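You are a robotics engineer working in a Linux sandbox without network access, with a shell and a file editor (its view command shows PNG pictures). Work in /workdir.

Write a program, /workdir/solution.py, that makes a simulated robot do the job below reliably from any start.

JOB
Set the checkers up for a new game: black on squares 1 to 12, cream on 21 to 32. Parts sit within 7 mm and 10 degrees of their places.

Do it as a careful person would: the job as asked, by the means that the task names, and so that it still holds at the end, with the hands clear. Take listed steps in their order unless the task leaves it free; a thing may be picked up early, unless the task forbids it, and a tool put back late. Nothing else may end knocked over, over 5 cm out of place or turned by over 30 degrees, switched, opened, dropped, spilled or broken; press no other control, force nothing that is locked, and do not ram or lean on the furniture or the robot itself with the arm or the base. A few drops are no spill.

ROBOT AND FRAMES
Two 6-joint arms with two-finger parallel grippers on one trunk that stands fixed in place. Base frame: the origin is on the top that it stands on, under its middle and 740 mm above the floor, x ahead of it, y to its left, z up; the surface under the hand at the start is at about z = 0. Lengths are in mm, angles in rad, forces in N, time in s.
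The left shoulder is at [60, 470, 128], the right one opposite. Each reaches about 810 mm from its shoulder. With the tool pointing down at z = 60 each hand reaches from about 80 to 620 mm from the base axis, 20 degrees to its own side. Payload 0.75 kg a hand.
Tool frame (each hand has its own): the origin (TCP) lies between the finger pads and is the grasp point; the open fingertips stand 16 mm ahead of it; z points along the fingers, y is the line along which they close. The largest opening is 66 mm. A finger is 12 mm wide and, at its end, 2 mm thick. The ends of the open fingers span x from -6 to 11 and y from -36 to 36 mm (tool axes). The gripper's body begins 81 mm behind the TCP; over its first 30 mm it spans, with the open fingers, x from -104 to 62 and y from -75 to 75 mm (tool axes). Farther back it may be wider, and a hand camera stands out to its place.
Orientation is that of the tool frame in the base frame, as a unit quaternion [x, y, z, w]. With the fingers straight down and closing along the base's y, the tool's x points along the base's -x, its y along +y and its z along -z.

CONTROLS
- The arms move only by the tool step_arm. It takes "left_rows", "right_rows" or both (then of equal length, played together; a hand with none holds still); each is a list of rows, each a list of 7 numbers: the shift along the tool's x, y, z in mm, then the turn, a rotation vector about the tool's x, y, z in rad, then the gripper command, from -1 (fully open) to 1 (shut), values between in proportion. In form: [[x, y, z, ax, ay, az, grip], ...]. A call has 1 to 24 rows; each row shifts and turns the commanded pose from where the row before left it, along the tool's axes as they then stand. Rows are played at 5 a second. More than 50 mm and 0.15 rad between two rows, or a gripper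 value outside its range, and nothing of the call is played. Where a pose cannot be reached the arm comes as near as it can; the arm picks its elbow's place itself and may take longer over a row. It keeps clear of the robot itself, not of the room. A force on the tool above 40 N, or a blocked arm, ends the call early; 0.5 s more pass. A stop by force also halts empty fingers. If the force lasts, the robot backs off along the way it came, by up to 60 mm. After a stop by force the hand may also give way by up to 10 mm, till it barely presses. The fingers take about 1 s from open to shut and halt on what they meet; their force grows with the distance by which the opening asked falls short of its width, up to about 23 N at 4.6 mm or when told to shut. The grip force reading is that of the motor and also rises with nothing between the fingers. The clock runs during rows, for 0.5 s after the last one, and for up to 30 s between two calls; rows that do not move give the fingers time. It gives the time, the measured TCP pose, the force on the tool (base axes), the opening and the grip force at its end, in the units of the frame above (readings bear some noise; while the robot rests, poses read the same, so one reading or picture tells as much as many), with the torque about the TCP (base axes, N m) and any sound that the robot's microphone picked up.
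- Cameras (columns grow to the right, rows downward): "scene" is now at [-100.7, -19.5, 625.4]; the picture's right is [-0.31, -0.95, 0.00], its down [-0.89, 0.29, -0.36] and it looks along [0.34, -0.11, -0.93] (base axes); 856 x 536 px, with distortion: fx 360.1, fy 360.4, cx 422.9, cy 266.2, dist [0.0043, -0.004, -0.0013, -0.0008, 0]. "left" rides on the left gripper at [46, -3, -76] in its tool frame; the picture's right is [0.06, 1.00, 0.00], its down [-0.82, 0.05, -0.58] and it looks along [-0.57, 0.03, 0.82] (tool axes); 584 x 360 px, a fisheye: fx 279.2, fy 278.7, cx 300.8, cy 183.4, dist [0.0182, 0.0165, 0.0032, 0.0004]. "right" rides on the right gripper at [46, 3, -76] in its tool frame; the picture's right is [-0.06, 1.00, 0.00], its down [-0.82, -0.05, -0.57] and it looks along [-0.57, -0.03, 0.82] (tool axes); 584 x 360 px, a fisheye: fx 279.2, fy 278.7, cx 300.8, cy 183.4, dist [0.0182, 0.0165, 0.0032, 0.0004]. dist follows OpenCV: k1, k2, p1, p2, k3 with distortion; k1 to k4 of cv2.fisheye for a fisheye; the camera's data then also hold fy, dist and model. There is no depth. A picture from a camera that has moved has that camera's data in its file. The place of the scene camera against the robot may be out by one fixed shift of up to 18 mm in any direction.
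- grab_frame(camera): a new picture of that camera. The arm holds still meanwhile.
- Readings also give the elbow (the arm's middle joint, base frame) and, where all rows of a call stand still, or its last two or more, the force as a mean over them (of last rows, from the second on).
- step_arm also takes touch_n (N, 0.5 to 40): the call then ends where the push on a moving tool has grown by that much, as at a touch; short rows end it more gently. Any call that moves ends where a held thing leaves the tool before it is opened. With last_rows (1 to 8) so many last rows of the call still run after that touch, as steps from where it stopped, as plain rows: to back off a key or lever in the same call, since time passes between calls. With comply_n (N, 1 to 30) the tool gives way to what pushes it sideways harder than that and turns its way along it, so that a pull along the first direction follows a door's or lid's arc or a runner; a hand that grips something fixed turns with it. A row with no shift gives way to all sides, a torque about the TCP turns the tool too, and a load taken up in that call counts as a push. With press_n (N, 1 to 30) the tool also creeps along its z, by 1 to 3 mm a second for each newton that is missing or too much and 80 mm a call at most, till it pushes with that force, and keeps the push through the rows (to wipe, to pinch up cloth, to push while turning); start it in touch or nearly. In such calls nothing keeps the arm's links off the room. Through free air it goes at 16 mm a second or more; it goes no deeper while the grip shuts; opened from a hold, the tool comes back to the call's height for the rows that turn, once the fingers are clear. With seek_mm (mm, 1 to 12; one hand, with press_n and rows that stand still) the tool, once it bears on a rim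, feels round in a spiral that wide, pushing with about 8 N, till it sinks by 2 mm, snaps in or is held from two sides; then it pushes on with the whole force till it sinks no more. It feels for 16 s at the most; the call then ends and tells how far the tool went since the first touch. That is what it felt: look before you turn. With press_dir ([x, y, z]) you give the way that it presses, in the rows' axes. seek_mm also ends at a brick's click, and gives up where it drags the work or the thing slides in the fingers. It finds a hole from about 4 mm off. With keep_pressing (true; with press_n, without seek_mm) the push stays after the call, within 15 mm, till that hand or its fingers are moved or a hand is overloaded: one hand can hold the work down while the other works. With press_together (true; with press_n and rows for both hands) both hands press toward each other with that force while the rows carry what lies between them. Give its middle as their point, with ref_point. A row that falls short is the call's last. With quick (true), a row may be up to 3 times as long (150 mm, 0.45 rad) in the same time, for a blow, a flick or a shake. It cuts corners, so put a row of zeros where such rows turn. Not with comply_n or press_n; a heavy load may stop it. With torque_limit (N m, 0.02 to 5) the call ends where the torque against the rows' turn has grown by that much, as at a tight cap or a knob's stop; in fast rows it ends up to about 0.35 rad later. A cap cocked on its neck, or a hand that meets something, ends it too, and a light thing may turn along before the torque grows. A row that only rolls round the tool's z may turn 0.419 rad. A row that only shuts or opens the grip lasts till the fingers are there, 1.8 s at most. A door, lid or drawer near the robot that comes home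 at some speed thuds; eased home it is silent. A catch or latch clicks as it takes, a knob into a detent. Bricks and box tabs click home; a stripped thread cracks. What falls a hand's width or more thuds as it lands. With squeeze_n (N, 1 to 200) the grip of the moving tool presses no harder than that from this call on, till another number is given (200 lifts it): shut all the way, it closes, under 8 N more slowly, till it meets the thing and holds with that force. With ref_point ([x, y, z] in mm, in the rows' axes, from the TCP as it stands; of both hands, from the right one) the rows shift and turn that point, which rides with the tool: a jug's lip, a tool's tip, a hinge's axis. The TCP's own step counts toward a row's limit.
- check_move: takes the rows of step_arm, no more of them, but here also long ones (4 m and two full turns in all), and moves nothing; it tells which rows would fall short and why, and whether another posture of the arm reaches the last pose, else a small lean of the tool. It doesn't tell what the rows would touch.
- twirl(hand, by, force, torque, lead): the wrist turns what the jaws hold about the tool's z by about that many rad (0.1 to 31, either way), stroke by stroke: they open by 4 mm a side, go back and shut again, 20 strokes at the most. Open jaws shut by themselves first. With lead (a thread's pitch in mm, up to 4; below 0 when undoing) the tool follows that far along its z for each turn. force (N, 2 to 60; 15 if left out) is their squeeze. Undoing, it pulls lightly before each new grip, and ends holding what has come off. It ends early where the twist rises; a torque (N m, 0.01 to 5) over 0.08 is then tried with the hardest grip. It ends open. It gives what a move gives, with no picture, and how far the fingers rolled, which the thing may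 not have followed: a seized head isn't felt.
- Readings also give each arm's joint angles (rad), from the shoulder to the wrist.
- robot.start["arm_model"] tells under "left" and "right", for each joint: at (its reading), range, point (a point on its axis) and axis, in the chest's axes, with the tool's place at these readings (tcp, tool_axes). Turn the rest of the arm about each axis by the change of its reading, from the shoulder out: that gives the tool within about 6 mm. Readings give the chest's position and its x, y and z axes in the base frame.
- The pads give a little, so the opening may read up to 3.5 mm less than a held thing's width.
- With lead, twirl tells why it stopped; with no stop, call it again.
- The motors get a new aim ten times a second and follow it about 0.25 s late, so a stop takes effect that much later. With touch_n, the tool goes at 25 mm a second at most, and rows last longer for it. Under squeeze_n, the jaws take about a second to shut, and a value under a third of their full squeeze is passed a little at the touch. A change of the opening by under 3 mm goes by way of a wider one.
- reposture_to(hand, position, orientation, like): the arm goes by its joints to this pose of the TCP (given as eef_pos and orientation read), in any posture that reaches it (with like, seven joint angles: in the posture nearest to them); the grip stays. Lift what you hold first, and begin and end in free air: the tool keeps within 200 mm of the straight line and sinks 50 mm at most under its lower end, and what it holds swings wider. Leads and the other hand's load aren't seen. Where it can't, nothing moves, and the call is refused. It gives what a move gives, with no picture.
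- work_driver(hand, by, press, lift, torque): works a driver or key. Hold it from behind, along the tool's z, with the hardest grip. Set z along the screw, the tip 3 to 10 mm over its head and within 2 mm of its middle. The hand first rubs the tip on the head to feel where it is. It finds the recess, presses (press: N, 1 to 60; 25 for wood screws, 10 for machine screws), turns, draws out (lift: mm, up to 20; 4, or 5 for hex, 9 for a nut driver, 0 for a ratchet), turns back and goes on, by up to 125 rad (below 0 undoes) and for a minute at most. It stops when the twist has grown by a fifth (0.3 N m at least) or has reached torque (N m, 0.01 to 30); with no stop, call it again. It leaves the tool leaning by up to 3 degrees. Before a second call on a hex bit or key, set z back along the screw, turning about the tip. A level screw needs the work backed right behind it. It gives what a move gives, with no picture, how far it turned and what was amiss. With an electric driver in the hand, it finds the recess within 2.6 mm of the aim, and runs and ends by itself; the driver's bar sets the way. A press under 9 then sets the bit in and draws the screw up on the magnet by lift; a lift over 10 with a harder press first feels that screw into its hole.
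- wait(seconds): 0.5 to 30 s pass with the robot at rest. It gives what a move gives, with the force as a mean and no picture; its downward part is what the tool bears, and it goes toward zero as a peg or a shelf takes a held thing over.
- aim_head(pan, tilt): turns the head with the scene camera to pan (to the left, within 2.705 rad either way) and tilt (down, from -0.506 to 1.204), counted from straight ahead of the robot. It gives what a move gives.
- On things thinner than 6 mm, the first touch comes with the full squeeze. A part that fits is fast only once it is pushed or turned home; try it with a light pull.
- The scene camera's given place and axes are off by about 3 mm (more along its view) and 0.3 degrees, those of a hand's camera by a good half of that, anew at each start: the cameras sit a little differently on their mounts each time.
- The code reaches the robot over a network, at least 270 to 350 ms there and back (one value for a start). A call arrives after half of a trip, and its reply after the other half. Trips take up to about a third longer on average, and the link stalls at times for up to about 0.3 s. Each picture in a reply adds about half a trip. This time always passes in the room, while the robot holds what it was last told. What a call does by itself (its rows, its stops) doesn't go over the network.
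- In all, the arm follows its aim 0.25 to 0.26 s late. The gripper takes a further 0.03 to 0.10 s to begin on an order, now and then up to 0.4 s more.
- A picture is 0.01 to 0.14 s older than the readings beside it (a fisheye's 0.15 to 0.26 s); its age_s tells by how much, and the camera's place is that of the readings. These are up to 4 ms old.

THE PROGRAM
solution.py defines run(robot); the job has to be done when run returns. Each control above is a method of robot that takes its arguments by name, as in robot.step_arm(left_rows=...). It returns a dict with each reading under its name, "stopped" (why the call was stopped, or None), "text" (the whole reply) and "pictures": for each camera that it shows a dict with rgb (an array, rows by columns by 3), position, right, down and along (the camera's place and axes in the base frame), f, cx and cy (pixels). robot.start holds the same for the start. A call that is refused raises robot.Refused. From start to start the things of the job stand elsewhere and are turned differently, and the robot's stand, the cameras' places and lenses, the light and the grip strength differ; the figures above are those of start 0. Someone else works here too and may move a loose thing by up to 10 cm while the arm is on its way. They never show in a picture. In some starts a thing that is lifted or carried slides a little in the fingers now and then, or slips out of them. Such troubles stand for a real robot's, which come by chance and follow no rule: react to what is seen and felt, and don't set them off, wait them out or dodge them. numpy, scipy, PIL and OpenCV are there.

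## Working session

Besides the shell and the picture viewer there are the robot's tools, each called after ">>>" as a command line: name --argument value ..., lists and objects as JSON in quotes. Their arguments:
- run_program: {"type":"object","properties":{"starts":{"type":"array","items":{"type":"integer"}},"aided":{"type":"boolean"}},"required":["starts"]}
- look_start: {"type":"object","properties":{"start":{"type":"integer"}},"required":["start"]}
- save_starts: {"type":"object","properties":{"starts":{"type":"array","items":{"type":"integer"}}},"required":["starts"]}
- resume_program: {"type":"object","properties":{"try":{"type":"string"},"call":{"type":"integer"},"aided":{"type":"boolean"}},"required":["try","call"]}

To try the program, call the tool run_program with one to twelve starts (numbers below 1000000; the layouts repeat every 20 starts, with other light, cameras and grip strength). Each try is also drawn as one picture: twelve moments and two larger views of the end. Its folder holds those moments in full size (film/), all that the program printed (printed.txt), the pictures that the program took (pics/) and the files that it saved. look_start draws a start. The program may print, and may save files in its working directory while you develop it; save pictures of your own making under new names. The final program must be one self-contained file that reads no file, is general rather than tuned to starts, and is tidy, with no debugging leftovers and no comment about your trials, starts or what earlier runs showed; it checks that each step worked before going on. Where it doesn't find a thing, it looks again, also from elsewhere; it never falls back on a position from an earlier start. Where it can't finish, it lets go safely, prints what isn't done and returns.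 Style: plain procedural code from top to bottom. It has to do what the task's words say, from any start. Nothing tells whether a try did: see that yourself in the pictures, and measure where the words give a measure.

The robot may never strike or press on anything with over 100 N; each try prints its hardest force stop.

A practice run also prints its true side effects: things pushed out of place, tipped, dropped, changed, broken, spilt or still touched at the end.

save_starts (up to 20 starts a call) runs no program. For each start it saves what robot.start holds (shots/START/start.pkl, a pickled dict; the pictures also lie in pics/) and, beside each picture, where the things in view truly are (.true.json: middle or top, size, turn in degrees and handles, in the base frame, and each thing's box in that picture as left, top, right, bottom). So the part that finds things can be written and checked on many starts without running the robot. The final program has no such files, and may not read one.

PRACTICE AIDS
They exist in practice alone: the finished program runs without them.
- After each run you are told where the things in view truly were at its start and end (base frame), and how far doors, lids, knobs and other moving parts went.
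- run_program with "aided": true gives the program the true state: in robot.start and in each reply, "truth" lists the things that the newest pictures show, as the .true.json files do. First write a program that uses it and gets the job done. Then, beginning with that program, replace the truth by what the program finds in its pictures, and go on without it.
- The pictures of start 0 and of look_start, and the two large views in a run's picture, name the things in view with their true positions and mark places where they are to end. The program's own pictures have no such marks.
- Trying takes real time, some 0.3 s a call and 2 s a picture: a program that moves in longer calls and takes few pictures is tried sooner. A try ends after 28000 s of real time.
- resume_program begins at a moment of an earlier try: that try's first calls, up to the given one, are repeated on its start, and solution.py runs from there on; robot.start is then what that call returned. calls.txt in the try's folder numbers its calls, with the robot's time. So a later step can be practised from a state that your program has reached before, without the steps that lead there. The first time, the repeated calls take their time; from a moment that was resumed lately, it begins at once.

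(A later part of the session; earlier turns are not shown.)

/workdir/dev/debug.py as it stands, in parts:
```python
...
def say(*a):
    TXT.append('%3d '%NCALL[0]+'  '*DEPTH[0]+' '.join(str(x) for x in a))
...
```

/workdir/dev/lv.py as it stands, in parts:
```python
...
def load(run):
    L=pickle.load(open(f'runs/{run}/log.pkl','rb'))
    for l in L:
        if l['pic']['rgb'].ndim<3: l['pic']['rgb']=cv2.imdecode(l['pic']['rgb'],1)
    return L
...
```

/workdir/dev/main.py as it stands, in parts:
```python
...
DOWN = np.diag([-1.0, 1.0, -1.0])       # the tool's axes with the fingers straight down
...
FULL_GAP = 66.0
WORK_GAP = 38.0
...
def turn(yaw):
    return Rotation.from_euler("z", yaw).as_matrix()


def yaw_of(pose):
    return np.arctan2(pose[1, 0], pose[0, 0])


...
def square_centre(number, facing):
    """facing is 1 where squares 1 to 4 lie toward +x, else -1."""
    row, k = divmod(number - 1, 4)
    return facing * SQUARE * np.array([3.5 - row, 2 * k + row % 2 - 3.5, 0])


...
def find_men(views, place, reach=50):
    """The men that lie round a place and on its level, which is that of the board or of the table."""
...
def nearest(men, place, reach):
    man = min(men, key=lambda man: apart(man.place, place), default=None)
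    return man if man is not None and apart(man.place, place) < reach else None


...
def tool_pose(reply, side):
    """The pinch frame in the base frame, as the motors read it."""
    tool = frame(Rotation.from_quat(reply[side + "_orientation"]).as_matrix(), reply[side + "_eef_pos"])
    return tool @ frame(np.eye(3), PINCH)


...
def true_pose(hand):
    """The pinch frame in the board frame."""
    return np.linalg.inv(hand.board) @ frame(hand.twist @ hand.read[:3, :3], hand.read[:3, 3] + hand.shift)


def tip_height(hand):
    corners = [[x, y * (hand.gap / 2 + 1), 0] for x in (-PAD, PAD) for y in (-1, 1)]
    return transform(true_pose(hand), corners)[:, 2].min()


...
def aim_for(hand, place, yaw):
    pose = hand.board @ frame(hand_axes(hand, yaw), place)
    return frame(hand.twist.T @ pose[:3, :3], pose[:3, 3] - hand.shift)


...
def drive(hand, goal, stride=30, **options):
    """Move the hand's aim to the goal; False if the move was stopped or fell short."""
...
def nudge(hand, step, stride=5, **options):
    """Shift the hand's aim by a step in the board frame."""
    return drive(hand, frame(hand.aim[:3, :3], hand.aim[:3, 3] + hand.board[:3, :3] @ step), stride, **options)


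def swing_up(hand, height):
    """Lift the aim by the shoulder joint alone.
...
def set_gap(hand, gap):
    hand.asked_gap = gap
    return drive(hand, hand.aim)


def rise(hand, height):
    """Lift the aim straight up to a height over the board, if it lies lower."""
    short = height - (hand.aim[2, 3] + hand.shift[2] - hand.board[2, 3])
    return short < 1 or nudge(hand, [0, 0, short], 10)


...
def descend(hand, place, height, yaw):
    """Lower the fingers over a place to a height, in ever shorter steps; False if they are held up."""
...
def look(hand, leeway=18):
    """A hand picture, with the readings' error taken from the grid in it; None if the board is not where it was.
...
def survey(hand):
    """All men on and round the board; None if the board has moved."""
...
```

```bash
cd /workdir; cat dev/lv.py; echo ----; for f in exp2 exp3 exp4 exp6; do echo "#### $f"; cut -c1-200 dev/$f.py | head -60; done
```

```text
import sys,time; sys.path.insert(0,'dev')
from main import *; from mont import *
import pickle
np.set_printoptions(suppress=True,precision=2,linewidth=200)
def load(run):
    L=pickle.load(open(f'runs/{run}/log.pkl','rb'))
    for l in L:
        if l['pic']['rgb'].ndim<3: l['pic']['rgb']=cv2.imdecode(l['pic']['rgb'],1)
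    return L
def V(l): return make_view(l['pic'],l['pose'],l['mount'],l['gap'])
def rect(l,centre=(0,0),z=5.5,reach=130,pitch=0.6,mask=True):
    v=V(l); ch=[]
    for c in (2,1,0):
        v.grey=l['pic']['rgb'][...,c].astype(np.float32); g,seen=sample(v,patch(centre,z,reach,pitch)); ch.append(g)
    im=np.clip(np.stack(ch,-1),0,255).astype(np.uint8)
    if mask: im[~seen]//=3
    return im[::-1,::-1].copy()
----
#### exp2

import pickle
np.set_printoptions(suppress=True,precision=2,linewidth=200)
LOG=[]
DOWN=np.diag([-1.0,1.0,-1.0])
def tool_pose(reply,side):
    return frame(Rotation.from_quat(reply[side+'_orientation']).as_matrix(),reply[side+'_eef_pos'])
def read_pose(bot):
    return tool_pose(bot.reply,bot.side)@frame(np.eye(3),PINCH)
def hand_pose(bot):
    read=read_pose(bot)
    return np.linalg.inv(bot.board)@frame(bot.twist@read[:3,:3],read[:3,3]+bot.shift)
def rows_between(start,goal,gap,stride):
    spin=Rotation.from_matrix(start[:3,:3].T@goal[:3,:3]).as_rotvec()
    way=goal[:3,3]-start[:3,3]
    n=int(max(1,np.ceil(np.linalg.norm(way)/stride),np.ceil(np.linalg.norm(spin)/0.12)))
    return [[*map(float,way@start[:3,:3]@Rotation.from_rotvec(spin*i/n).as_matrix()/n),*map(float,spin/n),1-2*gap/FULL_GAP] for i in range(n)]
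def drive(bot,goal,stride=30,rest=1,**kw):
    rows=rows_between(bot.aim,goal,bot.gap,stride)+rest*rows_between(goal,goal,bot.gap,1)
    for i in range(0,len(rows),24):
        bot.reply=bot.robot.step_arm(**{bot.side+'_rows':rows[i:i+24]},**kw)
    bot.aim=goal
    if bot.reply['stopped'] or 'short' in bot.reply['text']: print('STOP',bot.reply['text'])
def move_to(bot,xyz,yaw=0,pitch=0,**kw):
    pose=bot.board@frame(turn(yaw)@DOWN@Rotation.from_euler('y',-pitch).as_matrix(),xyz)
    drive(bot,frame(bot.twist.T@pose[:3,:3],pose[:3,3]-bot.shift)@frame(np.eye(3),-PINCH),**kw)
def nudge(bot,d,**kw):
    drive(bot,frame(bot.aim[:3,:3],bot.aim[:3,3]+bot.board[:3,:3]@np.array(d,float)),**kw)
def look(bot,tag,reach=40):
    r=bot.robot.grab_frame(camera=bot.side)
    pic=r['pictures'][bot.side]
    prior=hand_pose(bot)@bot.mount
    view=make_view(pic,prior,bot.mount,bot.reply[bot.side+'_finger_gap'])
    ok=lock_on(view,reach,np.radians([-7.5,-5,-2.5,0,2.5,5,7.5]),10)
    if ok:
        true=bot.board@view.pose@np.linalg.inv(bot.mount); read=read_pose(bot)
        bot.shift=true[:3,3]-read[:3,3]; bot.twist=true[:3,:3]@read[:3,:3].T
    print(tag,ok,view.quality,'at',hand_pose(bot)[:3,3],'shift',bot.shift,'twist',np.degrees(Rotation.from_matrix(bot.twist).as_rotvec()))
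    LOG.append(dict(tag=tag,pic=pic,prior=prior,pose=view.pose,ok=ok,mount=bot.mount,gap=view.gap,truth=r.get('truth'),board=bot.board))
    return view
def run(robot):
    st=robot.start
    bot=SimpleNamespace(robot=robot,reply=st,side='left',gap=66,twist=np.eye(3),shift=np.zeros(3))
    bot.aim=tool_pose(st,'left')
    drive(bot,frame(DOWN,[330,430,250]))
    bot.side='right'; bot.aim=tool_pose(bot.reply,'right')
    bot.mount=np.linalg.inv(tool_pose(st,'right')@frame(np.eye(3),PINCH))@camera_pose(st['pictures']['right'])
    pic=st['pictures']['scene']
    v=make_view(pic,np.linalg.inv(frame(np.eye(3),[300,0,18]))@camera_pose(pic))
    lock_on(v,450,np.radians(np.arange(-90,90,2.5)+1),2000)
    B=camera_pose(pic)@np.linalg.inv(v.pose)
    bot.board=frame(turn(yaw_of(B)),[B[0,3],B[1,3],18])
    move_to(bot,[-70,0,220]); look(bot,'over',60)
    for x,y in ((-110,60),(-20,60),(70,60),(70,-60),(-20,-60),(-110,-60)):
        move_to(bot,[x,y,150]); look(bot,'high')
    for x,y in ((-85,-50),(-85,50),(-10,50),(-10,-50),(65,-50),(65,50)):
        move_to(bot,[x,y,100]); look(bot,'low')
    move_to(bot,[100,0,150],pitch=0.25); look(bot,'far')
    move_to(bot,[160,-170,100]); look(bot,'tips')
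    bot.gap=36
#### exp3

# extra looks round the grip
_sg=set_gap; _su=swing_up; _ns=next_move; NM=[0]
def set_gap(hand,gap):
    r=_sg(hand,gap)
    if hand.facing is not None: say('after set_gap',gap); look(hand,20)
    return r
def swing_up(hand,h):
    if h<5: say('before swing'); look(hand,20)
    r=_su(hand,h)
    say('after swing',h); look(hand,20)
    return r
def next_move(hand,men):
    NM[0]+=1
    if NM[0]>5: raise RuntimeError('enough')
    return _ns(hand,men)
#### exp4

def set_up(hand):
    men=survey(hand,False)
    rng=np.random.default_rng(int(abs(hand.shift[0])*1000))
    order=[29,1,30,2,31,3,32,4,25,8]
    for k,n in enumerate(order):
        man=nearest(men,square_centre(n,hand.facing),8)
        if man is None: continue
        spot=np.array([rng.uniform(-40,40),rng.uniform(-60,60) if k<6 else -185,0])
        if k>=6: spot[0]=30*k-170
        if not tip_out(hand,man,men,spot,-rng.uniform(1.35,1.6)): men=survey(hand,False)
    say('FINAL'); men=survey(hand,True)
    for y in (-75,-25,25,75):
        for x in (-40,20,70): travel(hand,[x,y,0],45); look(hand)
    for x in (0,60,120): travel(hand,[x,-180,0],30); look(hand)
#### exp6

def run(robot):
    np.set_printoptions(suppress=True,precision=1,linewidth=200)
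    hands=[new_hand(robot,s) for s in ('left','right')]
    for h in hands: withdraw(h); h.board=frame(np.eye(3),[0,0,0])
    for h in hands:
        travel(h,[250,200 if h.side=='left' else -100,0],120)
        for p in ((95,-60),(75,-50),(15,-90),(105,-65),(110,-20),(120,45),(70,115),(140,-105),(220,145)):
            ok=[int(y) for y in range(-180,181,30) if within_reach(h,aim_for(h,[*p,2],np.radians(y)))]
            print(h.side,p,ok)
        withdraw(h)
    h=hands[1]; travel(h,[300,50,0],120)
    for y in (100,110,120,130,170):
        g=aim_for(h,[300,y,100],0.0); rows=with_grip(h,rows_to(h,g,30)+[np.zeros(6)])
        c=robot.check_move(right_rows=rows); r=robot.step_arm(right_rows=rows); h.aim=g
        print(y,'lag',(tool_pose(r,'right')-g)[:3,3],r['stopped'],'|',(c if isinstance(c,str) else c['text'])[:150],'|',[l for l in r['text'].split('\n') if ':' not in l[:24] or 'short' in l or 'reach
    print(list(r.keys()))
    g=aim_for(h,[300,-100,100],0.0); drive(h,g); print('back lag',(h.read-h.aim)[:3,3])
    T=g@frame(np.eye(3),-PINCH)
    r=robot.reposture_to(hand='right',position=T[:3,3].tolist(),orientation=Rotation.from_matrix(T[:3,:3]).as_quat().tolist())
    print('reposture',(tool_pose(r,'right')-g)[:3,3],r['time'])
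    drive(h,aim_for(h,[300,-150,100],0.0)); print('lag',(h.read-h.aim)[:3,3])
    withdraw(h)
```

```bash
cd /workdir; grep -n "" runs/022_start44/trace.txt | awk -F: '{split($2,a," "); if (a[1]>=156 && a[1]<=168) print}' | cut -c1-200 | head -40; ls runs/022_start44 runs/022_start44/film
```

```text
265:156   drive [0.  0.  7.6] -> at [41.6 70.3 19.8] tip 19.4 lag [  0.3  -4.2 -12.2] tilt [1.4 0.7] gap 38.0 push -3.5 
266:156   > sight_man  b(41.6,69.4,0|0.51,0.50)
267:157     look #26  n 126 at [42.  70.5 19.1] tip 18.8 dshift [ 0.   0.1 -0.5] twist [-1.4  2.  -0.7]
268:157     find_men [41.6 69.4  0. ] = [b(42.4,70.0,0|0.65,0.42) b(91.8,72.0,0|0.25,0.16)]
269:157      as_expected [b(42.4,70.0,0|0.65,0.42) b(91.8,72.0,0|0.25,0.16)] [42.4 70.   0. ] = True
270:157   < sight_man  = True
271:157 < put_down  = True
272:157  whats_left 1 = square 5 lacks its black man; square 10 lacks its black man; square 21 lacks its cream man; square 26 lacks its cream man; square 28 lacks its cream man; a man is astray on the
273:157  next_move  = [c(-11.4,72.0,0|0.65,0.32) [-69.4  69.4   0. ]]
274:157 > pick_up  c(-11.4,72.0,0|0.65,0.32)
275:158    choose_yaw  [-11.4  72.    0. ] = 0.00
276:159   drive [-52.7  -2.8   0.5] -> at [-9.4 71.3 22.5] tip 22.0 lag [ 2.  -0.7 -9.5] tilt [ 0.1 -1.3] gap 38.0 push -3.0 
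277:159   > sight_man  c(-11.4,72.0,0|0.65,0.32)
278:160     look #27  n 156 at [-7.8 70.8 22.4] tip 21.8 dshift [ 1.4 -0.4  0.1] twist [-1.7  2.  -0.7]
279:160     find_men [-11.4  72.    0. ] = [c(-42.2,42.4,0|0.81,0.47) c(-11.6,72.4,0|0.76,0.43) c(-39.8,99.6,0|0.67,0.37) b(38.7,70.7,0|0.29,0.18)]
280:160      as_expected [c(-42.2,42.4,0|0.81,0.47) c(-11.6,72.4,0|0.76,0.43) c(-39.8,99.6,0|0.67,0.37) b(38.7,70.7,0|0.29,0.18)] [-11.6  72.4   0. ] = True
281:160   < sight_man  = True
282:160   > descend  [-11.6  72.4   0. ] 8.50 0.00
283:161     drive [-3.8  1.5 -9.3] -> at [-10.8  71.6  19. ] tip 18.6 lag [ 2.9 -1.5 -3.7] tilt [ 0.3 -1.3] gap 38.0 push 1.5 
284:162     drive [-0.7  0.7 -7.1] -> at [-11.2  73.7  16.8] tip 16.6 lag [ 3.2 -0.2  1.1] tilt [ 0.6 -0.6] gap 38.0 push 3.9 
285:163     drive [-0.3 -1.3 -5.6] -> at [-11.8  72.   10.7] tip 10.5 lag [ 3.  -0.6  0.7] tilt [ 0.5 -0.6] gap 38.0 push 3.3 
286:164     drive [ 0.2  0.4 -1.5] -> at [-12.1  71.8   8.5] tip 8.2 lag [ 2.5 -1.1 -0. ] tilt [ 0.5 -0.7] gap 38.0 push 2.8 
287:164   < descend  = True
288:164   > sight_man  c(-11.6,72.4,0|0.65,0.43)
289:165     look #28  n 148 at [-11.9  71.5   8.4] tip 8.1 dshift [-0.1 -0.1  0. ] twist [-1.7  1.9 -0.7]
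290:165     find_men [-11.6  72.4   0. ] = [c(-42.3,42.3,0|0.79,0.47) c(-11.7,72.1,0|0.69,0.36) c(-40.0,99.7,0|0.67,0.37) b(38.6,71.0,0|0.28,0.14)]
291:165      as_expected [c(-42.3,42.3,0|0.79,0.47) c(-11.7,72.1,0|0.69,0.36) c(-40.0,99.7,0|0.67,0.37) b(38.6,71.0,0|0.28,0.14)] [-11.7  72.1   0. ] = True
292:165   < sight_man  = True
293:165   > descend  [-11.7  72.1   0. ] 2.80 0.00
294:166     drive [ 0.2  0.6 -3.7] -> at [-11.8  72.4   5.8] tip 5.5 lag [ 2.6 -1.   1. ] tilt [ 0.6 -0.7] gap 38.0 push 2.6 
295:167     drive [ 0.1 -0.3 -1.9] -> at [-11.4  72.8   4.1] tip 3.8 lag [ 3.  -0.3  1.2] tilt [ 0.7 -0.6] gap 38.0 push 2.3 
296:168     drive [ 0.  0. -1.] -> at [-11.5  72.6   3.4] tip 3.2 lag [ 2.9 -0.5  1.6] tilt [ 0.7 -0.5] gap 38.0 push 3.6 
297:168   < descend  = True
runs/022_start44:
calls.txt
film
film.png
log.pkl
pics
printed.txt
solution.py
trace.txt

runs/022_start44/film:
00_0s.png
01_31s.png
02_59s.png
03_93s.png
04_135s.png
05_173s.png
06_243s.png
07_302s.png
08_419s.png
09_576s.png
10_640s.png
11_737s.png
```

```bash
cd /workdir; cat > dev/t29.py <<'E'
from lv import *
L=load('022_start44')
ims=[L[i]['pic']['rgb'][...,::-1] for i in (28,29,30,31)]
cv2.imwrite('/tmp/a.png',np.vstack([np.hstack(ims[:2]),np.hstack(ims[2:])]))
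E
PYTHONPATH=dev python dev/t29.py
```

```text
Traceback (most recent call last):
  File "/workdir/dev/t29.py", line 1, in <module>
    from lv import *
  File "/workdir/dev/lv.py", line 2, in <module>
    from main import *; from mont import *
    ^^^^^^^^^^^^^^^^^^
  File "/workdir/dev/main.py", line 14, in <module>
    import cv2
ModuleNotFoundError: No module named 'cv2'
```

View /tmp/a.png

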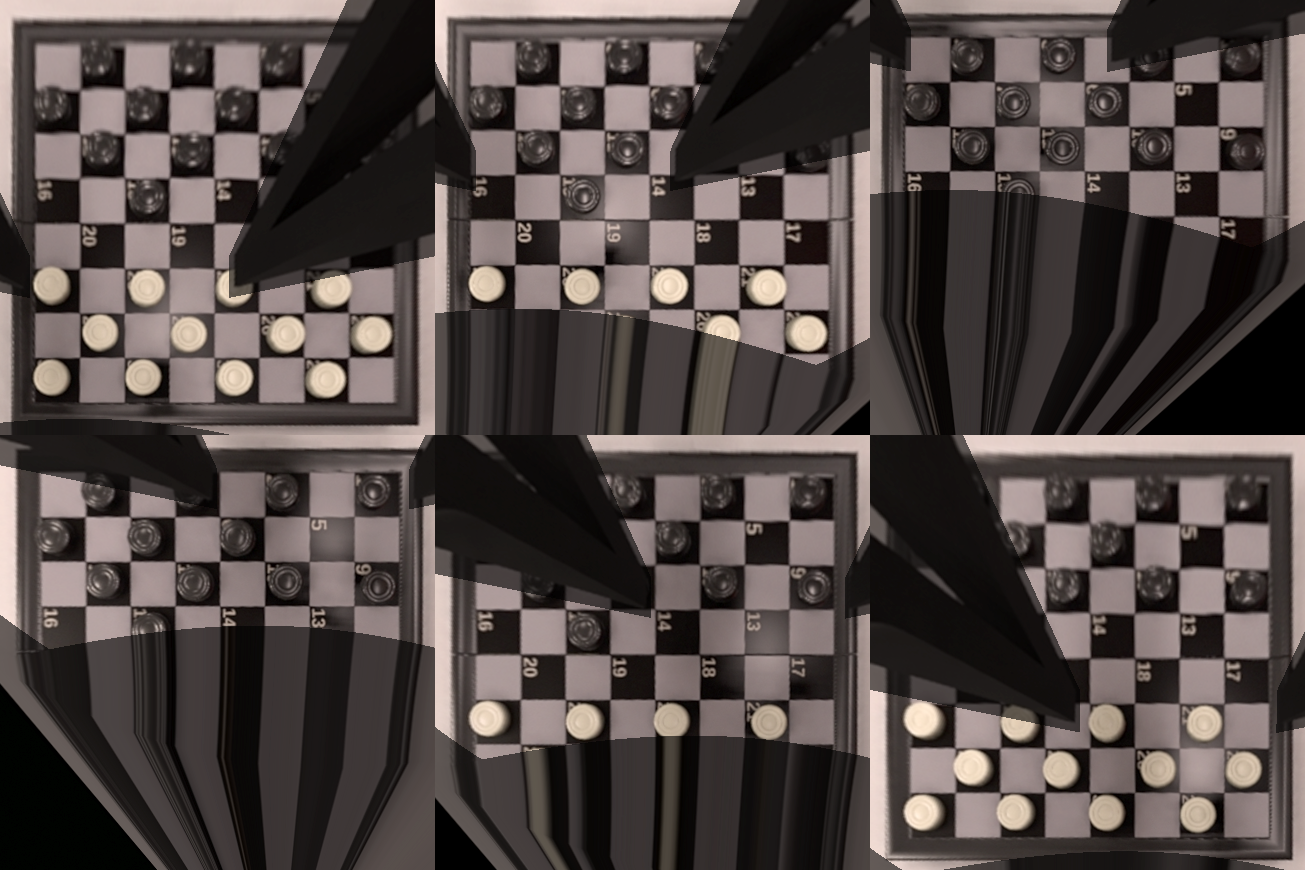

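```bash
cd /workdir; rm /tmp/a.png; python dev/t29.py; ls -la /tmp/a.png
```

```text
-rw-r--r-- 1 agent agent 1004899 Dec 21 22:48 /tmp/a.png
```

View /tmp/a.png

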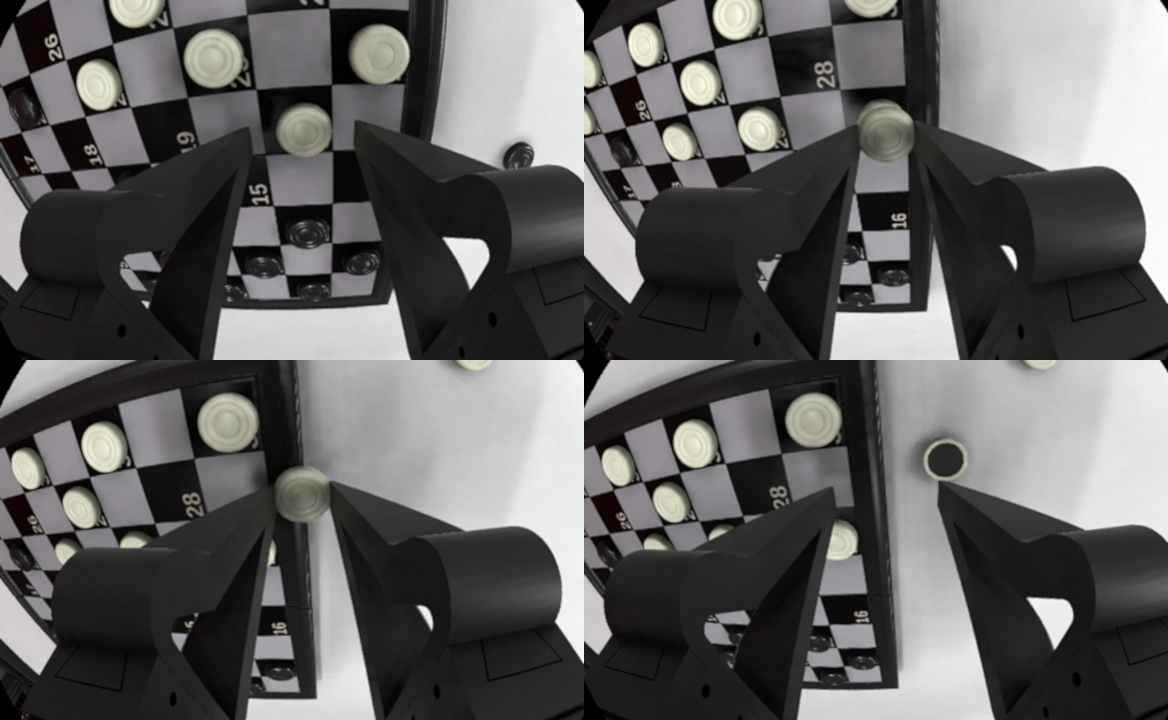

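```bash
cd /workdir; ls runs | tr '\n' ' '; echo; grep -c "squeeze_n" runs/*/solution.py | grep -v ":0"; grep -n "squeeze_n" runs/*/solution.py | cut -c1-200 | awk -F: '!s[$3]++' | head -20; for r in runs/0{05,06,07,08,09,10,11,12,13}_*; do echo "$r: $(grep -n 'set_gap(hand, *[0-9]' $r/solution.py | tr '\n' ' ' | cut -c1-150)"; done
```

```text
002_start11 003_start11 004_start10 004_start11 005_start11 006_start7 007_start0 007_start10 007_start14 007_start16 007_start18 007_start3 007_start5 007_start8 008_start18 008_start3 009_start3 009_start5 010_start3 011_start3 012_start3 013_start3 014_start3 015_start20 015_start21 015_start22 015_start24 015_start26 015_start29 016_start3 017_start10 017_start3 018_start8 019_start10 019_start11 019_start3 019_start5 020_start3 021_start0 021_start11 021_start14 021_start5 021_start8 022_start41 022_start42 022_start44 022_start46 022_start52 022_start56 
runs/012_start3/solution.py:1
runs/016_start3/solution.py:2
runs/012_start3/solution.py:808:    r=drive(hand,hand.aim,squeeze_n=5)
runs/016_start3/solution.py:803:        drive(hand,hand.aim,squeeze_n=200)
runs/016_start3/solution.py:812:            hand.asked_gap=0; drive(hand,hand.aim,squeeze_n=sq); g=hand.gap
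runs/005_start11: 
runs/006_start7: 
runs/007_start0: 
runs/007_start10: 
runs/007_start14: 
runs/007_start16: 
runs/007_start18: 
runs/007_start3: 
runs/007_start5: 
runs/007_start8: 
runs/008_start18: 622:    set_gap(hand, 0) 
runs/008_start3: 622:    set_gap(hand, 0) 
runs/009_start3: 646:    set_gap(hand, 0) 
runs/009_start5: 646:    set_gap(hand, 0) 
runs/010_start3: 646:    set_gap(hand, 0) 
runs/011_start3: 646:    set_gap(hand, 0) 
runs/012_start3: 646:    set_gap(hand, 0) 
runs/013_start3: 646:    set_gap(hand, 0) 
```

```bash
cd /workdir; for r in 011 012 013 014 016; do echo "#### $r"; awk '/^def run\(robot\):/{c++} c>=2{p=1} p' runs/${r}_start3/solution.py | awk 'f{print} /print\(.calls/{f=1}' | cut -c1-220 | head -40; echo "-- printed"; head -c 1500 runs/${r}_start3/printed.txt; done
```

```text
#### 011

# extra looks round the grip
_sg=set_gap; _su=swing_up; _ns=next_move; NM=[0]
def set_gap(hand,gap):
    r=_sg(hand,gap)
    if hand.facing is not None: say('after set_gap',gap); look(hand,20)
    return r
def swing_up(hand,h):
    if h<5: say('before swing'); look(hand,20)
    r=_su(hand,h)
    say('after swing',h); look(hand,20)
    return r
def next_move(hand,men):
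    NM[0]+=1
    if NM[0]>5: raise RuntimeError('enough')
    return _ns(hand,men)
TIP_HEIGHT=3.0
-- printed
Traceback (most recent call last):
  File "solution.py", line 797, in run
    try: _run(Spy(robot))
         ~~~~^^^^^^^^^^^^
  File "solution.py", line 730, in run
    undone = set_up(hand) if calibrate(hand) else "the hand's camera does not show the fingers"
             ~~~~~~^^^^^^
  File "solution.py", line 710, in set_up
    move = next_move(hand, men)
  File "solution.py", line 816, in next_move
    if NM[0]>5: raise RuntimeError('enough')
                ^^^^^^^^^^^^^^^^^^^^^^^^^^^^
RuntimeError: enough

calls 222 surveys 1 picks 5 fails 0 cpu 21
#### 012

TIP_HEIGHT=2.5
_sg=set_gap; _ns=next_move; NM=[0]
def set_gap(hand,gap):
    if hand.facing is not None: look(hand,20)
    hand.asked_gap=gap
    r=drive(hand,hand.aim,squeeze_n=5)
    if hand.facing is not None: say('after set_gap',gap); look(hand,20)
    return r
def next_move(hand,men):
    NM[0]+=1
    if NM[0]>7: raise RuntimeError('enough')
    return _ns(hand,men)
-- printed
Traceback (most recent call last):
  File "solution.py", line 797, in run
    try: _run(Spy(robot))
         ~~~~^^^^^^^^^^^^
  File "solution.py", line 730, in run
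    undone = set_up(hand) if calibrate(hand) else "the hand's camera does not show the fingers"
             ~~~~~~^^^^^^
  File "solution.py", line 710, in set_up
    move = next_move(hand, men)
  File "solution.py", line 813, in next_move
    if NM[0]>7: raise RuntimeError('enough')
                ^^^^^^^^^^^^^^^^^^^^^^^^^^^^
RuntimeError: enough

calls 270 surveys 2 picks 7 fails 1 cpu 30
#### 013

TIP_HEIGHT=2.3
_sg=set_gap; _ns=next_move; NM=[0]
def set_gap(hand,gap):
    if gap==0:
        say('begin set_gap'); look(hand,20)
        for g in (30,24,20.3,17,0):
            r=_sg(hand,g); look(hand,20)
        return r
    return _sg(hand,gap)
def next_move(hand,men):
    NM[0]+=1
    if NM[0]>6: raise RuntimeError('enough')
    return _ns(hand,men)
-- printed
Traceback (most recent call last):
  File "solution.py", line 797, in run
    try: _run(Spy(robot))
         ~~~~^^^^^^^^^^^^
  File "solution.py", line 730, in run
    undone = set_up(hand) if calibrate(hand) else "the hand's camera does not show the fingers"
             ~~~~~~^^^^^^
  File "solution.py", line 710, in set_up
    move = next_move(hand, men)
  File "solution.py", line 814, in next_move
    if NM[0]>6: raise RuntimeError('enough')
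                ^^^^^^^^^^^^^^^^^^^^^^^^^^^^
RuntimeError: enough

calls 281 surveys 1 picks 6 fails 0 cpu 25
#### 014

TIP_HEIGHT=1.5
_sg=set_gap; _ns=next_move; NM=[0]
def swung(hand,height):
    arm = hand.aim[:3, 3] - hand.shoulder
    swing = Rotation.from_rotvec(np.cross(arm, [0, 0, height]) / apart(arm, (0, 0)) ** 2).as_matrix()
    return frame(swing @ hand.aim[:3, :3], hand.shoulder + swing @ arm)
def set_gap(hand,gap):
    if gap==0:
        say('begin set_gap')
        low=tip_height(hand)
        for _ in range(10):
            swing_up(hand,1.5)
            low=min(low,tip_height(hand))
            if tip_height(hand)>low+0.5: break
        look(hand,20)
        hand.asked_gap=0
        r=drive(hand,swung(hand,5),0.7); look(hand,20)
        say('end set_gap')
        return r
    return _sg(hand,gap)
def next_move(hand,men):
    NM[0]+=1
    if NM[0]>7: raise RuntimeError('enough')
    return _ns(hand,men)
-- printed
Traceback (most recent call last):
  File "solution.py", line 797, in run
    try: _run(Spy(robot))
         ~~~~^^^^^^^^^^^^
  File "solution.py", line 730, in run
    undone = set_up(hand) if calibrate(hand) else "the hand's camera does not show the fingers"
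             ~~~~~~^^^^^^
  File "solution.py", line 710, in set_up
    move = next_move(hand, men)
  File "solution.py", line 825, in next_move
    if NM[0]>7: raise RuntimeError('enough')
                ^^^^^^^^^^^^^^^^^^^^^^^^^^^^
RuntimeError: enough

calls 271 surveys 2 picks 7 fails 1 cpu 21
#### 016

RES=[]
def set_up(hand):
    men=survey(hand,False)
    home=square_centre(18,hand.facing)
    man=nearest(men,square_centre(19,hand.facing),10)
    for tip,dx,sq,wide in [(3.8,0,200,38),(2.6,0,200,38),(1.2,0,200,38),(2.0,0,2,26),(2.0,3.5,200,38),(2.0,-3.5,200,38),(2.0,0,200,24),(2.0,0,10,26)]:
        drive(hand,hand.aim,squeeze_n=200)
        if not (pick_up(hand,man,[man]+[m for m in men if m is not man]) and put_down(hand,square_centre(19,hand.facing)+[-8,-8,0],men)):
            men=survey(hand,False); man=nearest([m for m in men if m.colour=='cream'],square_centre(19,hand.facing),40)
        travel(hand,man.place,25); sight_man(hand,man,men)
        p=man.place+[dx,0,0]
        descend(hand,p,8.5,0); look(hand); descend(hand,p,tip,0); swing_up(hand,3); set_gap(hand,wide); look(hand)
        out=[]
        for k in range(7):
            s=hand.shift.copy()
            hand.asked_gap=0; drive(hand,hand.aim,squeeze_n=sq); g=hand.gap
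            set_gap(hand,wide); v=look(hand,30)
            d=hand.shift-s
            out.append('%.1f:(%.0f,%.0f)'%(tip_height(hand),*d[:2]))
            if apart(true_pose(hand)[:3,3],p)>16: break
        print(tip,dx,sq,wide,'gap %.1f'%g,' '.join(out))
        man.place=true_pose(hand)[:3,3]*[1,1,0]-[dx,0,0]
        set_gap(hand,38); lift_off(hand)
-- printed
3.8 0 200 38 gap 19.7 2.2:(-1,-0) 2.3:(-0,1) 2.4:(-0,1) 2.4:(-0,1) 2.4:(-0,1) 2.5:(0,2) 2.5:(-0,2)
2.6 0 200 38 gap 19.8 1.5:(1,5) 1.5:(3,6) 1.4:(0,2) 1.6:(1,5)
1.2 0 200 38 gap 19.6 0.2:(-2,-4) 0.2:(0,-1) 0.2:(-1,-7) 0.2:(0,6) 0.2:(0,1) 0.3:(2,5) 0.2:(-0,-3)
2.0 0 2 26 gap 21.0 1.6:(0,-0) 1.2:(1,11) 1.3:(1,1) 1.3:(-0,0) 1.3:(1,-1) 1.4:(1,5)
2.0 3.5 200 38 gap 19.4 1.9:(-1,-4) 2.0:(-0,0) 2.1:(-0,-1) 2.2:(-0,-1) 2.3:(-0,1) 2.5:(0,1) 2.6:(-0,1)
2.0 -3.5 200 38 gap 19.7 1.2:(0,1) 1.3:(-1,0) 1.4:(-0,4) 1.4:(2,5) 1.4:(0,1) 1.4:(2,3) 1.4:(0,1)
2.0 0 200 24 gap 19.7 1.4:(-1,-1) 1.3:(0,5) 1.4:(-0,2) 1.5:(-0,2) 1.6:(0,2) 1.6:(-0,5) 1.7:(0,0)
2.0 0 10 26 gap 20.3 1.5:(-0,-0) 1.6:(1,2) 1.7:(-1,1) 1.8:(0,1) 1.8:(-0,-1) 1.9:(-1,0) 2.1:(4,8)
The checkers are set up.
calls 588 surveys 2 picks 8 fails 1 cpu 41
```

```bash
cd /workdir; for r in 013 014 012; do echo "## $r"; awk '/begin set_gap|after set_gap 0/{n=12} n>0{print; n--}' runs/${r}_start3/trace.txt | sed -E 's/.*look.*tip ([-0-9.]+) dshift (\[[^]]*\]).*/   look tip \1 d \2/; s/.*drive (\[[^]]*\]).*tip ([-0-9.]+) lag (\[[^]]*\]).*gap ([0-9.]+).*/gap \4 lag \3/' | tr '\n' ' ' | sed 's/ *[0-9]* *begin set_gap/\n/g; s/ *[0-9]* *after set_gap 0/\n/g' | sed 's/  */ /g' | cut -c1-420; done
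```

```text
## 013

 look tip 2.9 d [-0.2 0. 0.1] gap 30.1 lag [ 2.2 -1.5 -2.9] look tip 2.2 d [ 0. -0. -0.1] gap 23.9 lag [ 2.3 -1.3 -3.1] look tip 2.0 d [-0.1 -0. 0.1] gap 20.7 lag [ 1.6 -3.3 -3.1] look tip 2.0 d [-0.4 -1.5 0.1] gap 19.8 lag [ 1.9 -3.1 -3. ] look tip 2.1 d [-0. 0. 0.] gap 19.7 lag [ 2.1 -2.7 -3. ] look tip 2.1 d [ 0. 0. -0.1]
 look tip 1.8 d [ 0.1 0.3 -0.1] gap 29.7 lag [ 2.5 -1. -1.4] look tip 1.5 d [ 0. -0. -0.] gap 23.5 lag [ 2.2 -1.4 -1.4] look tip 1.3 d [ 0.1 -0.3 -0.1] gap 20.5 lag [ 1.8 -1.9 -1.9] look tip 1.0 d [-0.9 1.6 0.1] gap 19.8 lag [ 2.4 -1.9 -2. ] look tip 0.7 d [2.8 2.7 0. ] gap 19.7 lag [ 2.3 -1.9 -2.1] look tip 0.7 d [0. 0. 0.]
 look tip 1.4 d [-0.3 0.2 0. ] gap 29.6 lag [ 2.6 -0.4 -1.1] look tip 1.5 d [0. 0. 0.1] gap 24.0 lag [ 2.6 -0.5 -1.1] look tip 1.5 d [-0. -0. 0.] gap 19.8 lag [ 2.5 -0.5 -1.1] look tip 1.4 d [ 0.2 1.2 -0.1] gap 19.9 lag [ 2.4 -0.4 -1. ] look tip 1.3 d [ 0.2 0.8 -0.2] gap 19.9 lag [ 2.4 -0.5 -1.1] look tip 1.4 d [ 0.1 -0. 0. ]
 look tip 2.2 d [ 0. 0. -0.2] gap 29.6 lag [ 1.7 -1.6 -3.5] look tip 2.5 d [-0.2 -0. 0.5] gap 23.9 lag [ 1.7 -1.7 -3.6] look tip 2.5 d [ 0. -0. -0.] gap 19.8 lag [ 1.6 -1.6 -3.6] look tip 2.4 d [-4.4 -1.9 -0. ] gap 19.8 lag [ 2.2 -1.8 -3.7] look tip 2.4 d [ 3.4 -0. -0.2] gap 19.5 lag [ 2.3 -2. -3.9] look tip 2.5 d [-0. 0.1 0. ]
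 look tip 1.5 d [-0.1 -0.1 -0.2] gap 29.6 lag [ 2.3 -1.3 -3.8] look tip 1.3 d [ 0. -0. 0.] gap 24.0 lag [ 2.3 -1.4 -3.9] look tip 1.2 d [-0. 0.1 -0. ] 215 !! stopped: stopped in row 2 (right hand): the held thing left the tool; the commanded pose is now the measured one gap 20.9 lag [0. 0. 0.] look tip 1.2 d [-1.2 5.7 -0. ] gap 19.9 lag [-0. 0.4 0.1] look tip 1.2 d [1.7 0.5 0. ] gap 19.8 lag [-0. 0.4 0.1]
 look tip 0.7 d [-0. 0.1 -0. ] gap 29.7 lag [-0.1 1.7 0.9] look tip 0.7 d [0.1 0.1 0.1] gap 23.6 lag [-0.3 1.5 0.8] look tip 0.7 d [-0. -0.1 -0. ] gap 20.9 lag [-0.5 0.8 0.7] look tip 0.7 d [-1.6 -3.4 -0. ] gap 19.8 lag [-0.7 1.1 0.7] look tip 0.6 d [-0.4 -0.1 0.1] gap 19.7 lag [-0.6 0.8 0.6] look tip 0.5 d [ 0. -0.1 -0.1] 
## 014

 gap 38.0 lag [ 1.9 -2.1 -3.8] gap 38.0 lag [ 2.3 -2.7 -5.2] gap 38.0 lag [ 1.7 -2.5 -6. ] look tip 2.1 d [ 0. -0.4 -0. ] gap 19.8 lag [ 1.2 -3.4 -7.5] look tip 5.6 d [-1.8 -3.2 -0.1] 76 end set_gap gap 19.8 lag [ 1.4 -3.1 -8.1] 77 < pick_up = True 77 > put_down [-41.6 41.6 0. ] 78 choose_yaw [-41.6 41.6 0. ] = 0.00
 gap 37.8 lag [ 1.6 -2. -3.8] gap 37.6 lag [ 1.4 -2.5 -5.3] gap 37.8 lag [ 1.1 -2.9 -6.8] gap 37.6 lag [ 1. -3.2 -8.2] gap 37.6 lag [ 0.5 -4.4 -9.5] gap 37.6 lag [ -0. -4.5 -10.3] look tip 1.3 d [-0. -0.1 -0.3] gap 19.1 lag [ 0.7 -3.7 -8.6] look tip 7.9 d [0.8 2.6 0.3] 113 end set_gap gap 19.1 lag [ 1. -2.7 -8.3]
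 gap 38.2 lag [ 1.8 -2.5 -3.1] gap 38.2 lag [ 1.4 -2.8 -4.5] gap 38.2 lag [ 1.6 -2.8 -3.6] look tip 3.6 d [-0.2 -0.2 -0.1] gap 19.6 lag [ 0.6 -3.7 -5.4] look tip 6.9 d [ 1.4 -4.2 0.2] 145 end set_gap gap 19.6 lag [ 0.4 -2.6 -5. ] 146 < pick_up = True 146 > put_down [ 41.6 -97.1 0. ] 147 choose_yaw [ 41.6 -97.1 0. ] = 1.57
 gap 37.3 lag [ 1.2 -2.4 -6.1] gap 37.3 lag [ 0.6 -3. -7.4] gap 37.3 lag [ 0.5 -3.3 -8.8] gap 37.3 lag [ 0.5 -3.9 -10.1] look tip 0.0 d [ 0.1 -0.2 -0.1] gap 19.5 lag [ 0.9 -3.8 -11.6] look tip 3.1 d [ 3.7 2.9 -0.7] 181 end set_gap gap 19.5 lag [ 0.2 -3.4 -12.8] 182 < pick_up = True 182 > put_down [41.6 69.4 0. ]
 gap 37.6 lag [ 1.4 -1.7 -5.5] gap 37.6 lag [ 1.3 -2.1 -6.9] gap 37.6 lag [ 1.2 -2.4 -8.5] gap 37.6 lag [ 0.9 -2.8 -9.9] gap 37.6 lag [ 1. -4.1 -10.9] look tip 0.6 d [-0.2 -0.1 -0.5] gap 19.8 lag [ 1.1 -4.4 -11.3] look tip 5.3 d [0.8 2.8 0.2] 219 end set_gap gap 19.8 lag [ 1.3 -3.7 -11.7] 220 < pick_up = True
 gap 37.1 lag [ 0.4 -2.2 -4.4] gap 37.6 lag [ 0.1 -2.7 -5.9] gap 37.6 lag [ 0.1 -3.3 -7.3] gap 37.6 lag [-0.1 -3.4 -7.6] look tip 1.3 d [-0.3 0. -0.4] gap 19.9 lag [-0.1 -3.6 -8.5] look tip 5.2 d [ 0.5 1.1 -0.1] 255 end set_gap gap 19.9 lag [ 0.1 -3.5 -6.7] 256 < pick_up = True 256 > put_down [ 69.4 -69.4 0. ] 
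## 012

 look tip 1.5 d [-2. -8.7 -0.1] gap 20.4 lag [ 1.5 -3.2 -6.8] gap 20.4 lag [ 0.1 -5.6 -10.7] 46 < pick_up = True 46 > put_down [-41.6 41.6 0. ] 47 choose_yaw [-41.6 41.6 0. ] = 0.00 gap 20.4 lag [ 2.1 -4. -3.8] look tip 28.2 d [ 0. -0. 0.4] 49 men_round view [-41.6 41.6 0. ] = [c(-41.6,-8.5,0|0.36,1.32)] 49 as_expected [c(-41.6,-8.5,0|0.36,1.32)] [-41.6 41.6 0. ] = True 49 held_offset view = [-0.1 0.2 -0. ]
 look tip 1.2 d [-1.9 -3.6 0. ] gap 20.9 lag [ 2.7 -2.6 -8.2] gap 20.9 lag [ 0.7 -5.9 -10.7] 81 < pick_up = True 81 > put_down [41.6 13.9 0. ] 82 choose_yaw [41.6 13.9 0. ] = 0.00 gap 20.9 lag [ 2.6 -3.9 0.7] look tip 32.6 d [-0.9 0.5 -0.1] 84 men_round view [41.6 13.9 0. ] = [c(42.2,-36.3,0|0.37,1.36)] 84 as_expected [c(42.2,-36.3,0|0.37,1.36)] [41.6 13.9 0. ] = True 84 held_offset view = [-0.5 -0.2 -0. ]
 look tip 1.0 d [ 1.6 -1. -0.1] gap 20.3 lag [ 1.3 -4. -6.3] gap 20.3 lag [ 0.3 -5. -6.3] 115 < pick_up = True 115 > put_down [ 41.6 -97.1 0. ] 116 choose_yaw [ 41.6 -97.1 0. ] = 1.57 gap 20.3 lag [-0. -3.2 -1.2] look tip 30.7 d [-0.9 2.1 -0. ] 118 men_round view [ 41.6 -97.1 0. ] = [b(91.9,-94.8,0|0.23,0.15)] 118 as_expected [b(91.9,-94.8,0|0.23,0.15)] [ 41.6 -97.1 0. ] = True 118 held_offset view = [-0.2 -0.2 -0. ]
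 look tip 2.4 d [-5.9 -1.9 1.7] gap 20.9 lag [ 1.5 -4.1 -11.8] gap 20.9 lag [ 1.2 -4.7 -12.9] 153 < pick_up = True 153 > put_down [41.6 69.4 0. ] 154 choose_yaw [41.6 69.4 0. ] = 0.00 gap 20.9 lag [ 1. -4.2 -1.9] look tip 30.7 d [2.2 4.1 0.3] 156 men_round view [41.6 69.4 0. ] = [] 156 as_expected [] [41.6 69.4 0. ] = True 156 held_offset view = [ 2.1 -0.2 -0. ]
 look tip 1.2 d [ 0.6 -3. -0.2] gap 20.3 lag [ 1.7 -6.8 -12. ] gap 20.3 lag [ 1.1 -7.9 -13.9] 187 < pick_up = True 187 > put_down [-69.4 69.4 0. ] 188 choose_yaw [-69.4 69.4 0. ] = 0.00 gap 20.3 lag [ 4.3 -5.2 -8.8] look tip 23.2 d [ 0.6 -2.2 0.3] 190 men_round view [-69.4 69.4 0. ] = [c(-70.4,19.2,0|0.38,1.32)] 190 as_expected [c(-70.4,19.2,0|0.38,1.32)] [-69.4 69.4 0. ] = True 190 held_offset view = [-1.5 0.5 -0. ]
 look tip 3.0 d [-0.4 -1.3 0.2] gap 20.4 lag [ 1.8 -5.7 -7.7] gap 20.4 lag [ 0.9 -7.1 -9.8] 252 < pick_up = True 252 > put_down [ 69.4 -69.4 0. ] 253 choose_yaw [ 69.4 -69.4 0. ] = 0.00 gap 20.4 lag [-1.1 -3.9 -2.5] look tip 29.4 d [1.8 5. 0.1] 255 men_round view [ 69.4 -69.4 0. ] = [] 255 as_expected [] [ 69.4 -69.4 0. ] = True 255 held_offset view = [-0.5 0.1 -0. ] 
```

```bash
cd /workdir; cat > dev/kick.py <<'E'
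import sys,glob,re
import numpy as np
np.set_printoptions(suppress=True,precision=1,linewidth=200)
vec=lambda s:np.array([float(x) for x in s.split()])
R=[]
for d in sorted(sum([glob.glob('runs/'+a+'*') for a in sys.argv[1:]],[])):
    T=open(d+'/trace.txt').read().split('\n'); st=None; prev=None; yaw=0; man=None; col=''
    for t in T:
        m=re.search(r'choose_yaw.*= (-?[\d.]+)',t)
        if m: yaw=float(m.group(1))
        m=re.search(r'> pick_up +(\w)',t)
        if m: col=m.group(1)
        m=re.search(r'> descend +\[([^\]]*)\]',t)
        if m: man=vec(m.group(1))
        m=re.search(r'drive \[([^\]]*)\] -> at \[([^\]]*)\] tip (-?[\d.]+) lag \[([^\]]*)\] tilt \[([^\]]*)\] gap ([\d.]+)',t)
        if m:
            cur=(vec(m.group(2)),float(m.group(3)),vec(m.group(5)),float(m.group(6)))
            if prev and not vec(m.group(1)).any() and prev[3]>30 and 15<cur[3]<23 and cur[1]>-3: st=(prev,cur,man,yaw,col)
            prev=cur
        m=re.search(r'dshift \[([^\]]*)\]',t)
        if m and st:
            p,c,mn,y,cl=st; st=None
            Rm=np.array([[np.cos(y),np.sin(y)],[-np.sin(y),np.cos(y)]])
            k=Rm@vec(m.group(1))[:2]; off=Rm@(mn-p[0])[:2]; mv=Rm@(c[0]-p[0])[:2]
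            if d.endswith('start44') and abs(k[1]+21.1)<0.2: k[1]=34.4
            R.append([*k,*off,*mv,c[0][2],*(Rm@c[2]),c[3],y,cl=='c',*mn[:2]])
R=np.array(R); names='kx ky offx offy mvx mvy z tiltx tilty gap yaw cream X Y'.split()
print(len(R),'rms',np.sqrt((R[:,:2]**2).mean(0)),'mean',R[:,:2].mean(0))
for i,n in enumerate(names[2:],2):
    print('%6s sd %.2f  r(kx) %+.2f r(ky) %+.2f r(|k|) %+.2f r(|v|,|k|) %+.2f'%(n,R[:,i].std(),*[np.corrcoef(R[:,i],np.clip(v,-12,12))[0,1] for v in (R[:,0],R[:,1],np.hypot(R[:,0],R[:,1]))],np.corrcoef(abs(R[:,i]),np.clip(np.hypot(R[:,0],R[:,1]),0,12))[0,1]))
o=np.argsort(R[:,3]); print(np.round(R[o][:,[3,1]].T,1))
E
python dev/kick.py 015 022 018 019
```

```text
143 rms [2.4 5.3] mean [0.4 1.2]
  offx sd 0.66  r(kx) -0.02 r(ky) -0.00 r(|k|) -0.01 r(|v|,|k|) -0.03
  offy sd 0.75  r(kx) +0.02 r(ky) +0.23 r(|k|) +0.07 r(|v|,|k|) +0.06
   mvx sd 0.44  r(kx) +0.37 r(ky) -0.12 r(|k|) +0.07 r(|v|,|k|) +0.17
   mvy sd 0.45  r(kx) +0.03 r(ky) +0.58 r(|k|) -0.08 r(|v|,|k|) +0.27
     z sd 0.62  r(kx) -0.13 r(ky) +0.03 r(|k|) +0.09 r(|v|,|k|) +0.09
 tiltx sd 0.24  r(kx) +0.31 r(ky) +0.03 r(|k|) +0.12 r(|v|,|k|) +0.12
 tilty sd 0.32  r(kx) -0.08 r(ky) -0.05 r(|k|) -0.16 r(|v|,|k|) +0.04
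   gap sd 0.17  r(kx) -0.13 r(ky) -0.11 r(|k|) -0.14 r(|v|,|k|) -0.14
   yaw sd 0.53  r(kx) +0.14 r(ky) -0.05 r(|k|) +0.14 r(|v|,|k|) -0.07
 cream sd 0.48  r(kx) +0.05 r(ky) -0.11 r(|k|) -0.05 r(|v|,|k|) -0.05
     X sd 33.56  r(kx) -0.18 r(ky) +0.17 r(|k|) -0.09 r(|v|,|k|) +0.08
     Y sd 58.93  r(kx) -0.10 r(ky) +0.09 r(|k|) -0.12 r(|v|,|k|) +0.10
[[ -2.   -1.7  -1.2  -1.1  -1.1  -1.1  -1.1  -1.1  -1.1  -1.1  -1.   -1.   -1.   -1.   -1.   -0.9  -0.9  -0.9  -0.9  -0.8  -0.8  -0.8  -0.8  -0.7  -0.7  -0.7  -0.7  -0.7  -0.6  -0.6  -0.6  -0.6
   -0.6  -0.6  -0.5  -0.5  -0.5  -0.5  -0.5  -0.4  -0.4  -0.4  -0.4  -0.4  -0.4  -0.4  -0.4  -0.3  -0.3  -0.3  -0.3  -0.3  -0.3  -0.3  -0.3  -0.3  -0.3  -0.2  -0.2  -0.2  -0.2  -0.2  -0.2  -0.2
   -0.2  -0.2  -0.2  -0.1  -0.1  -0.1  -0.1  -0.1  -0.1  -0.1  -0.1  -0.1   0.    0.    0.    0.    0.1   0.1   0.1   0.1   0.1   0.1   0.1   0.2   0.2   0.2   0.2   0.2   0.2   0.2   0.2   0.2
    0.2   0.3   0.3   0.3   0.3   0.3   0.4   0.4   0.4   0.4   0.4   0.4   0.4   0.4   0.5   0.5   0.5   0.5   0.5   0.5   0.6   0.6   0.6   0.6   0.7   0.7   0.7   0.8   0.8   0.8   0.9   1.1
    1.1   1.1   1.1   1.1   1.1   1.1   1.3   1.3   1.4   1.4   1.8   1.8   1.8   2.1   2.3]
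 [ -1.8  -7.4   0.    2.8   5.6   1.1  -3.8   0.5  -5.7  -2.2   7.5   3.3  -4.4   3.9  -1.4  -5.1   6.1  -7.5  -1.7  -0.5  -0.6   0.4   4.3   5.6  -3.  -11.3   0.    0.7   1.   -5.8  -3.9   3.2
   -0.7  -2.7  -1.5   2.6  -8.5   2.8  -1.3   1.3   2.9  34.4   0.6   0.5  -0.7   5.2   4.7  -0.9  -3.9   4.3   3.   -4.7   5.1 -11.7  -6.9   0.9  -1.9   1.7   3.5   7.    3.2   1.3  -1.5   6.2
    2.5   1.6   2.6   5.1   5.9  -1.3   4.9   3.9  -2.    3.4   0.   -1.6   6.   -3.1  -5.1  -2.1  -2.6  -0.7   2.1  13.4  -0.5   3.    0.4   4.8  -7.    0.    0.9   2.   -0.6   5.2   0.2   2.5
    5.7   2.5   2.1   5.8   1.3   3.8   7.3   8.8  -2.1   2.3   2.3 -10.5   6.    1.6  -4.6  -0.4  12.6   1.8  -3.3   3.3   0.7  -1.4  -0.9   1.1  -2.7   0.5   4.6   4.7   0.5   1.3   2.2  -1.6
    6.4   5.1   3.1   0.9   0.9   6.3   4.2   6.1   3.6   6.5   2.   -1.4  -9.5   6.6   6.5]]
```

```bash
cd /workdir; cat > dev/exp8.py <<'E'

PITCH=[0.0]
def hand_axes(hand,yaw):
    return turn(yaw - yaw_of(hand.board)) @ DOWN @ Rotation.from_euler('y',PITCH[0]).as_matrix()
def grip_rows(hand,gaps,**o):
    r=hand.robot.step_arm(**{hand.side+'_rows':[[0,0,0,0,0,0,1-2*float(g)/FULL_GAP] for g in gaps]},**o)
    hand.asked_gap=gaps[-1]; hand.read,hand.gap=tool_pose(r,hand.side),r[hand.side+'_finger_gap']
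    if r['stopped']: hand.aim=hand.read
CONDS=['base','high','low','slow','pitch','xoff','press','soft','yoff']
def set_up(hand,helper):
    men=survey(hand); RES={c:[] for c in CONDS}
    man=nearest(men,square_centre(19,hand.facing),10)
    hand.asked_gap=WORK_GAP
    for rep in range(6):
      for c in CONDS:
        PITCH[0]=0.26 if c=='pitch' else 0
        rise(hand,26); drive(hand,aim_for(hand,[*man.place[:2],22],0.0)); v=look(hand,45)
        m=v and nearest([m for m in find_men([v],man.place) if m.colour=='cream'],man.place,20)
        if not m:
            men=survey(hand); man=nearest([m for m in men if m.colour=='cream'],square_centre(19,hand.facing),30); hand.asked_gap=WORK_GAP; continue
        man.place=m.place
        home=square_centre(19,hand.facing); sx,sy=np.sign((home-man.place)[:2])
        p=man.place+{'xoff':[4*sx,0,0],'yoff':[0,3.5*sy,0]}.get(c,[0,0.5*sy,0])
        descend(hand,p,{'high':4.3,'low':1.0,'press':1.0}.get(c,2.8),0.0)
        if c=='press': nudge(hand,[0,0,-8],1,touch_n=4)
        else: swing_up(hand,3)
        look(hand); s=hand.shift.copy(); tip=tip_height(hand); off=man.place-true_pose(hand)[:3,3]
        if c=='slow': set_gap(hand,27); grip_rows(hand,list(np.linspace(26,15,23))+[0])
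        elif c=='soft': set_gap(hand,25); hand.asked_gap=0; drive(hand,hand.aim,squeeze_n=3)
        else: set_gap(hand,0)
        g=hand.gap; v=look(hand,45); d=hand.shift-s
        RES[c].append('%.1f:%.0f,%.0f'%(tip,*d[:2])+('' if v and 15<g<23 else '?'))
        say('TRIAL',c,RES[c][-1],off)
        man.place=true_pose(hand)[:3,3]*[1,1,0]
        hand.asked_gap=WORK_GAP; drive(hand,hand.aim,squeeze_n=200)
        if c=='press': swing_up(hand,10)
    PITCH[0]=0
    for c in CONDS: print('%6s'%c,'  '.join(RES[c]))
    return 'experiment'
E
cat dev/main.py dev/debug.py dev/exp8.py > solution.py
```

```text
(no output)
```

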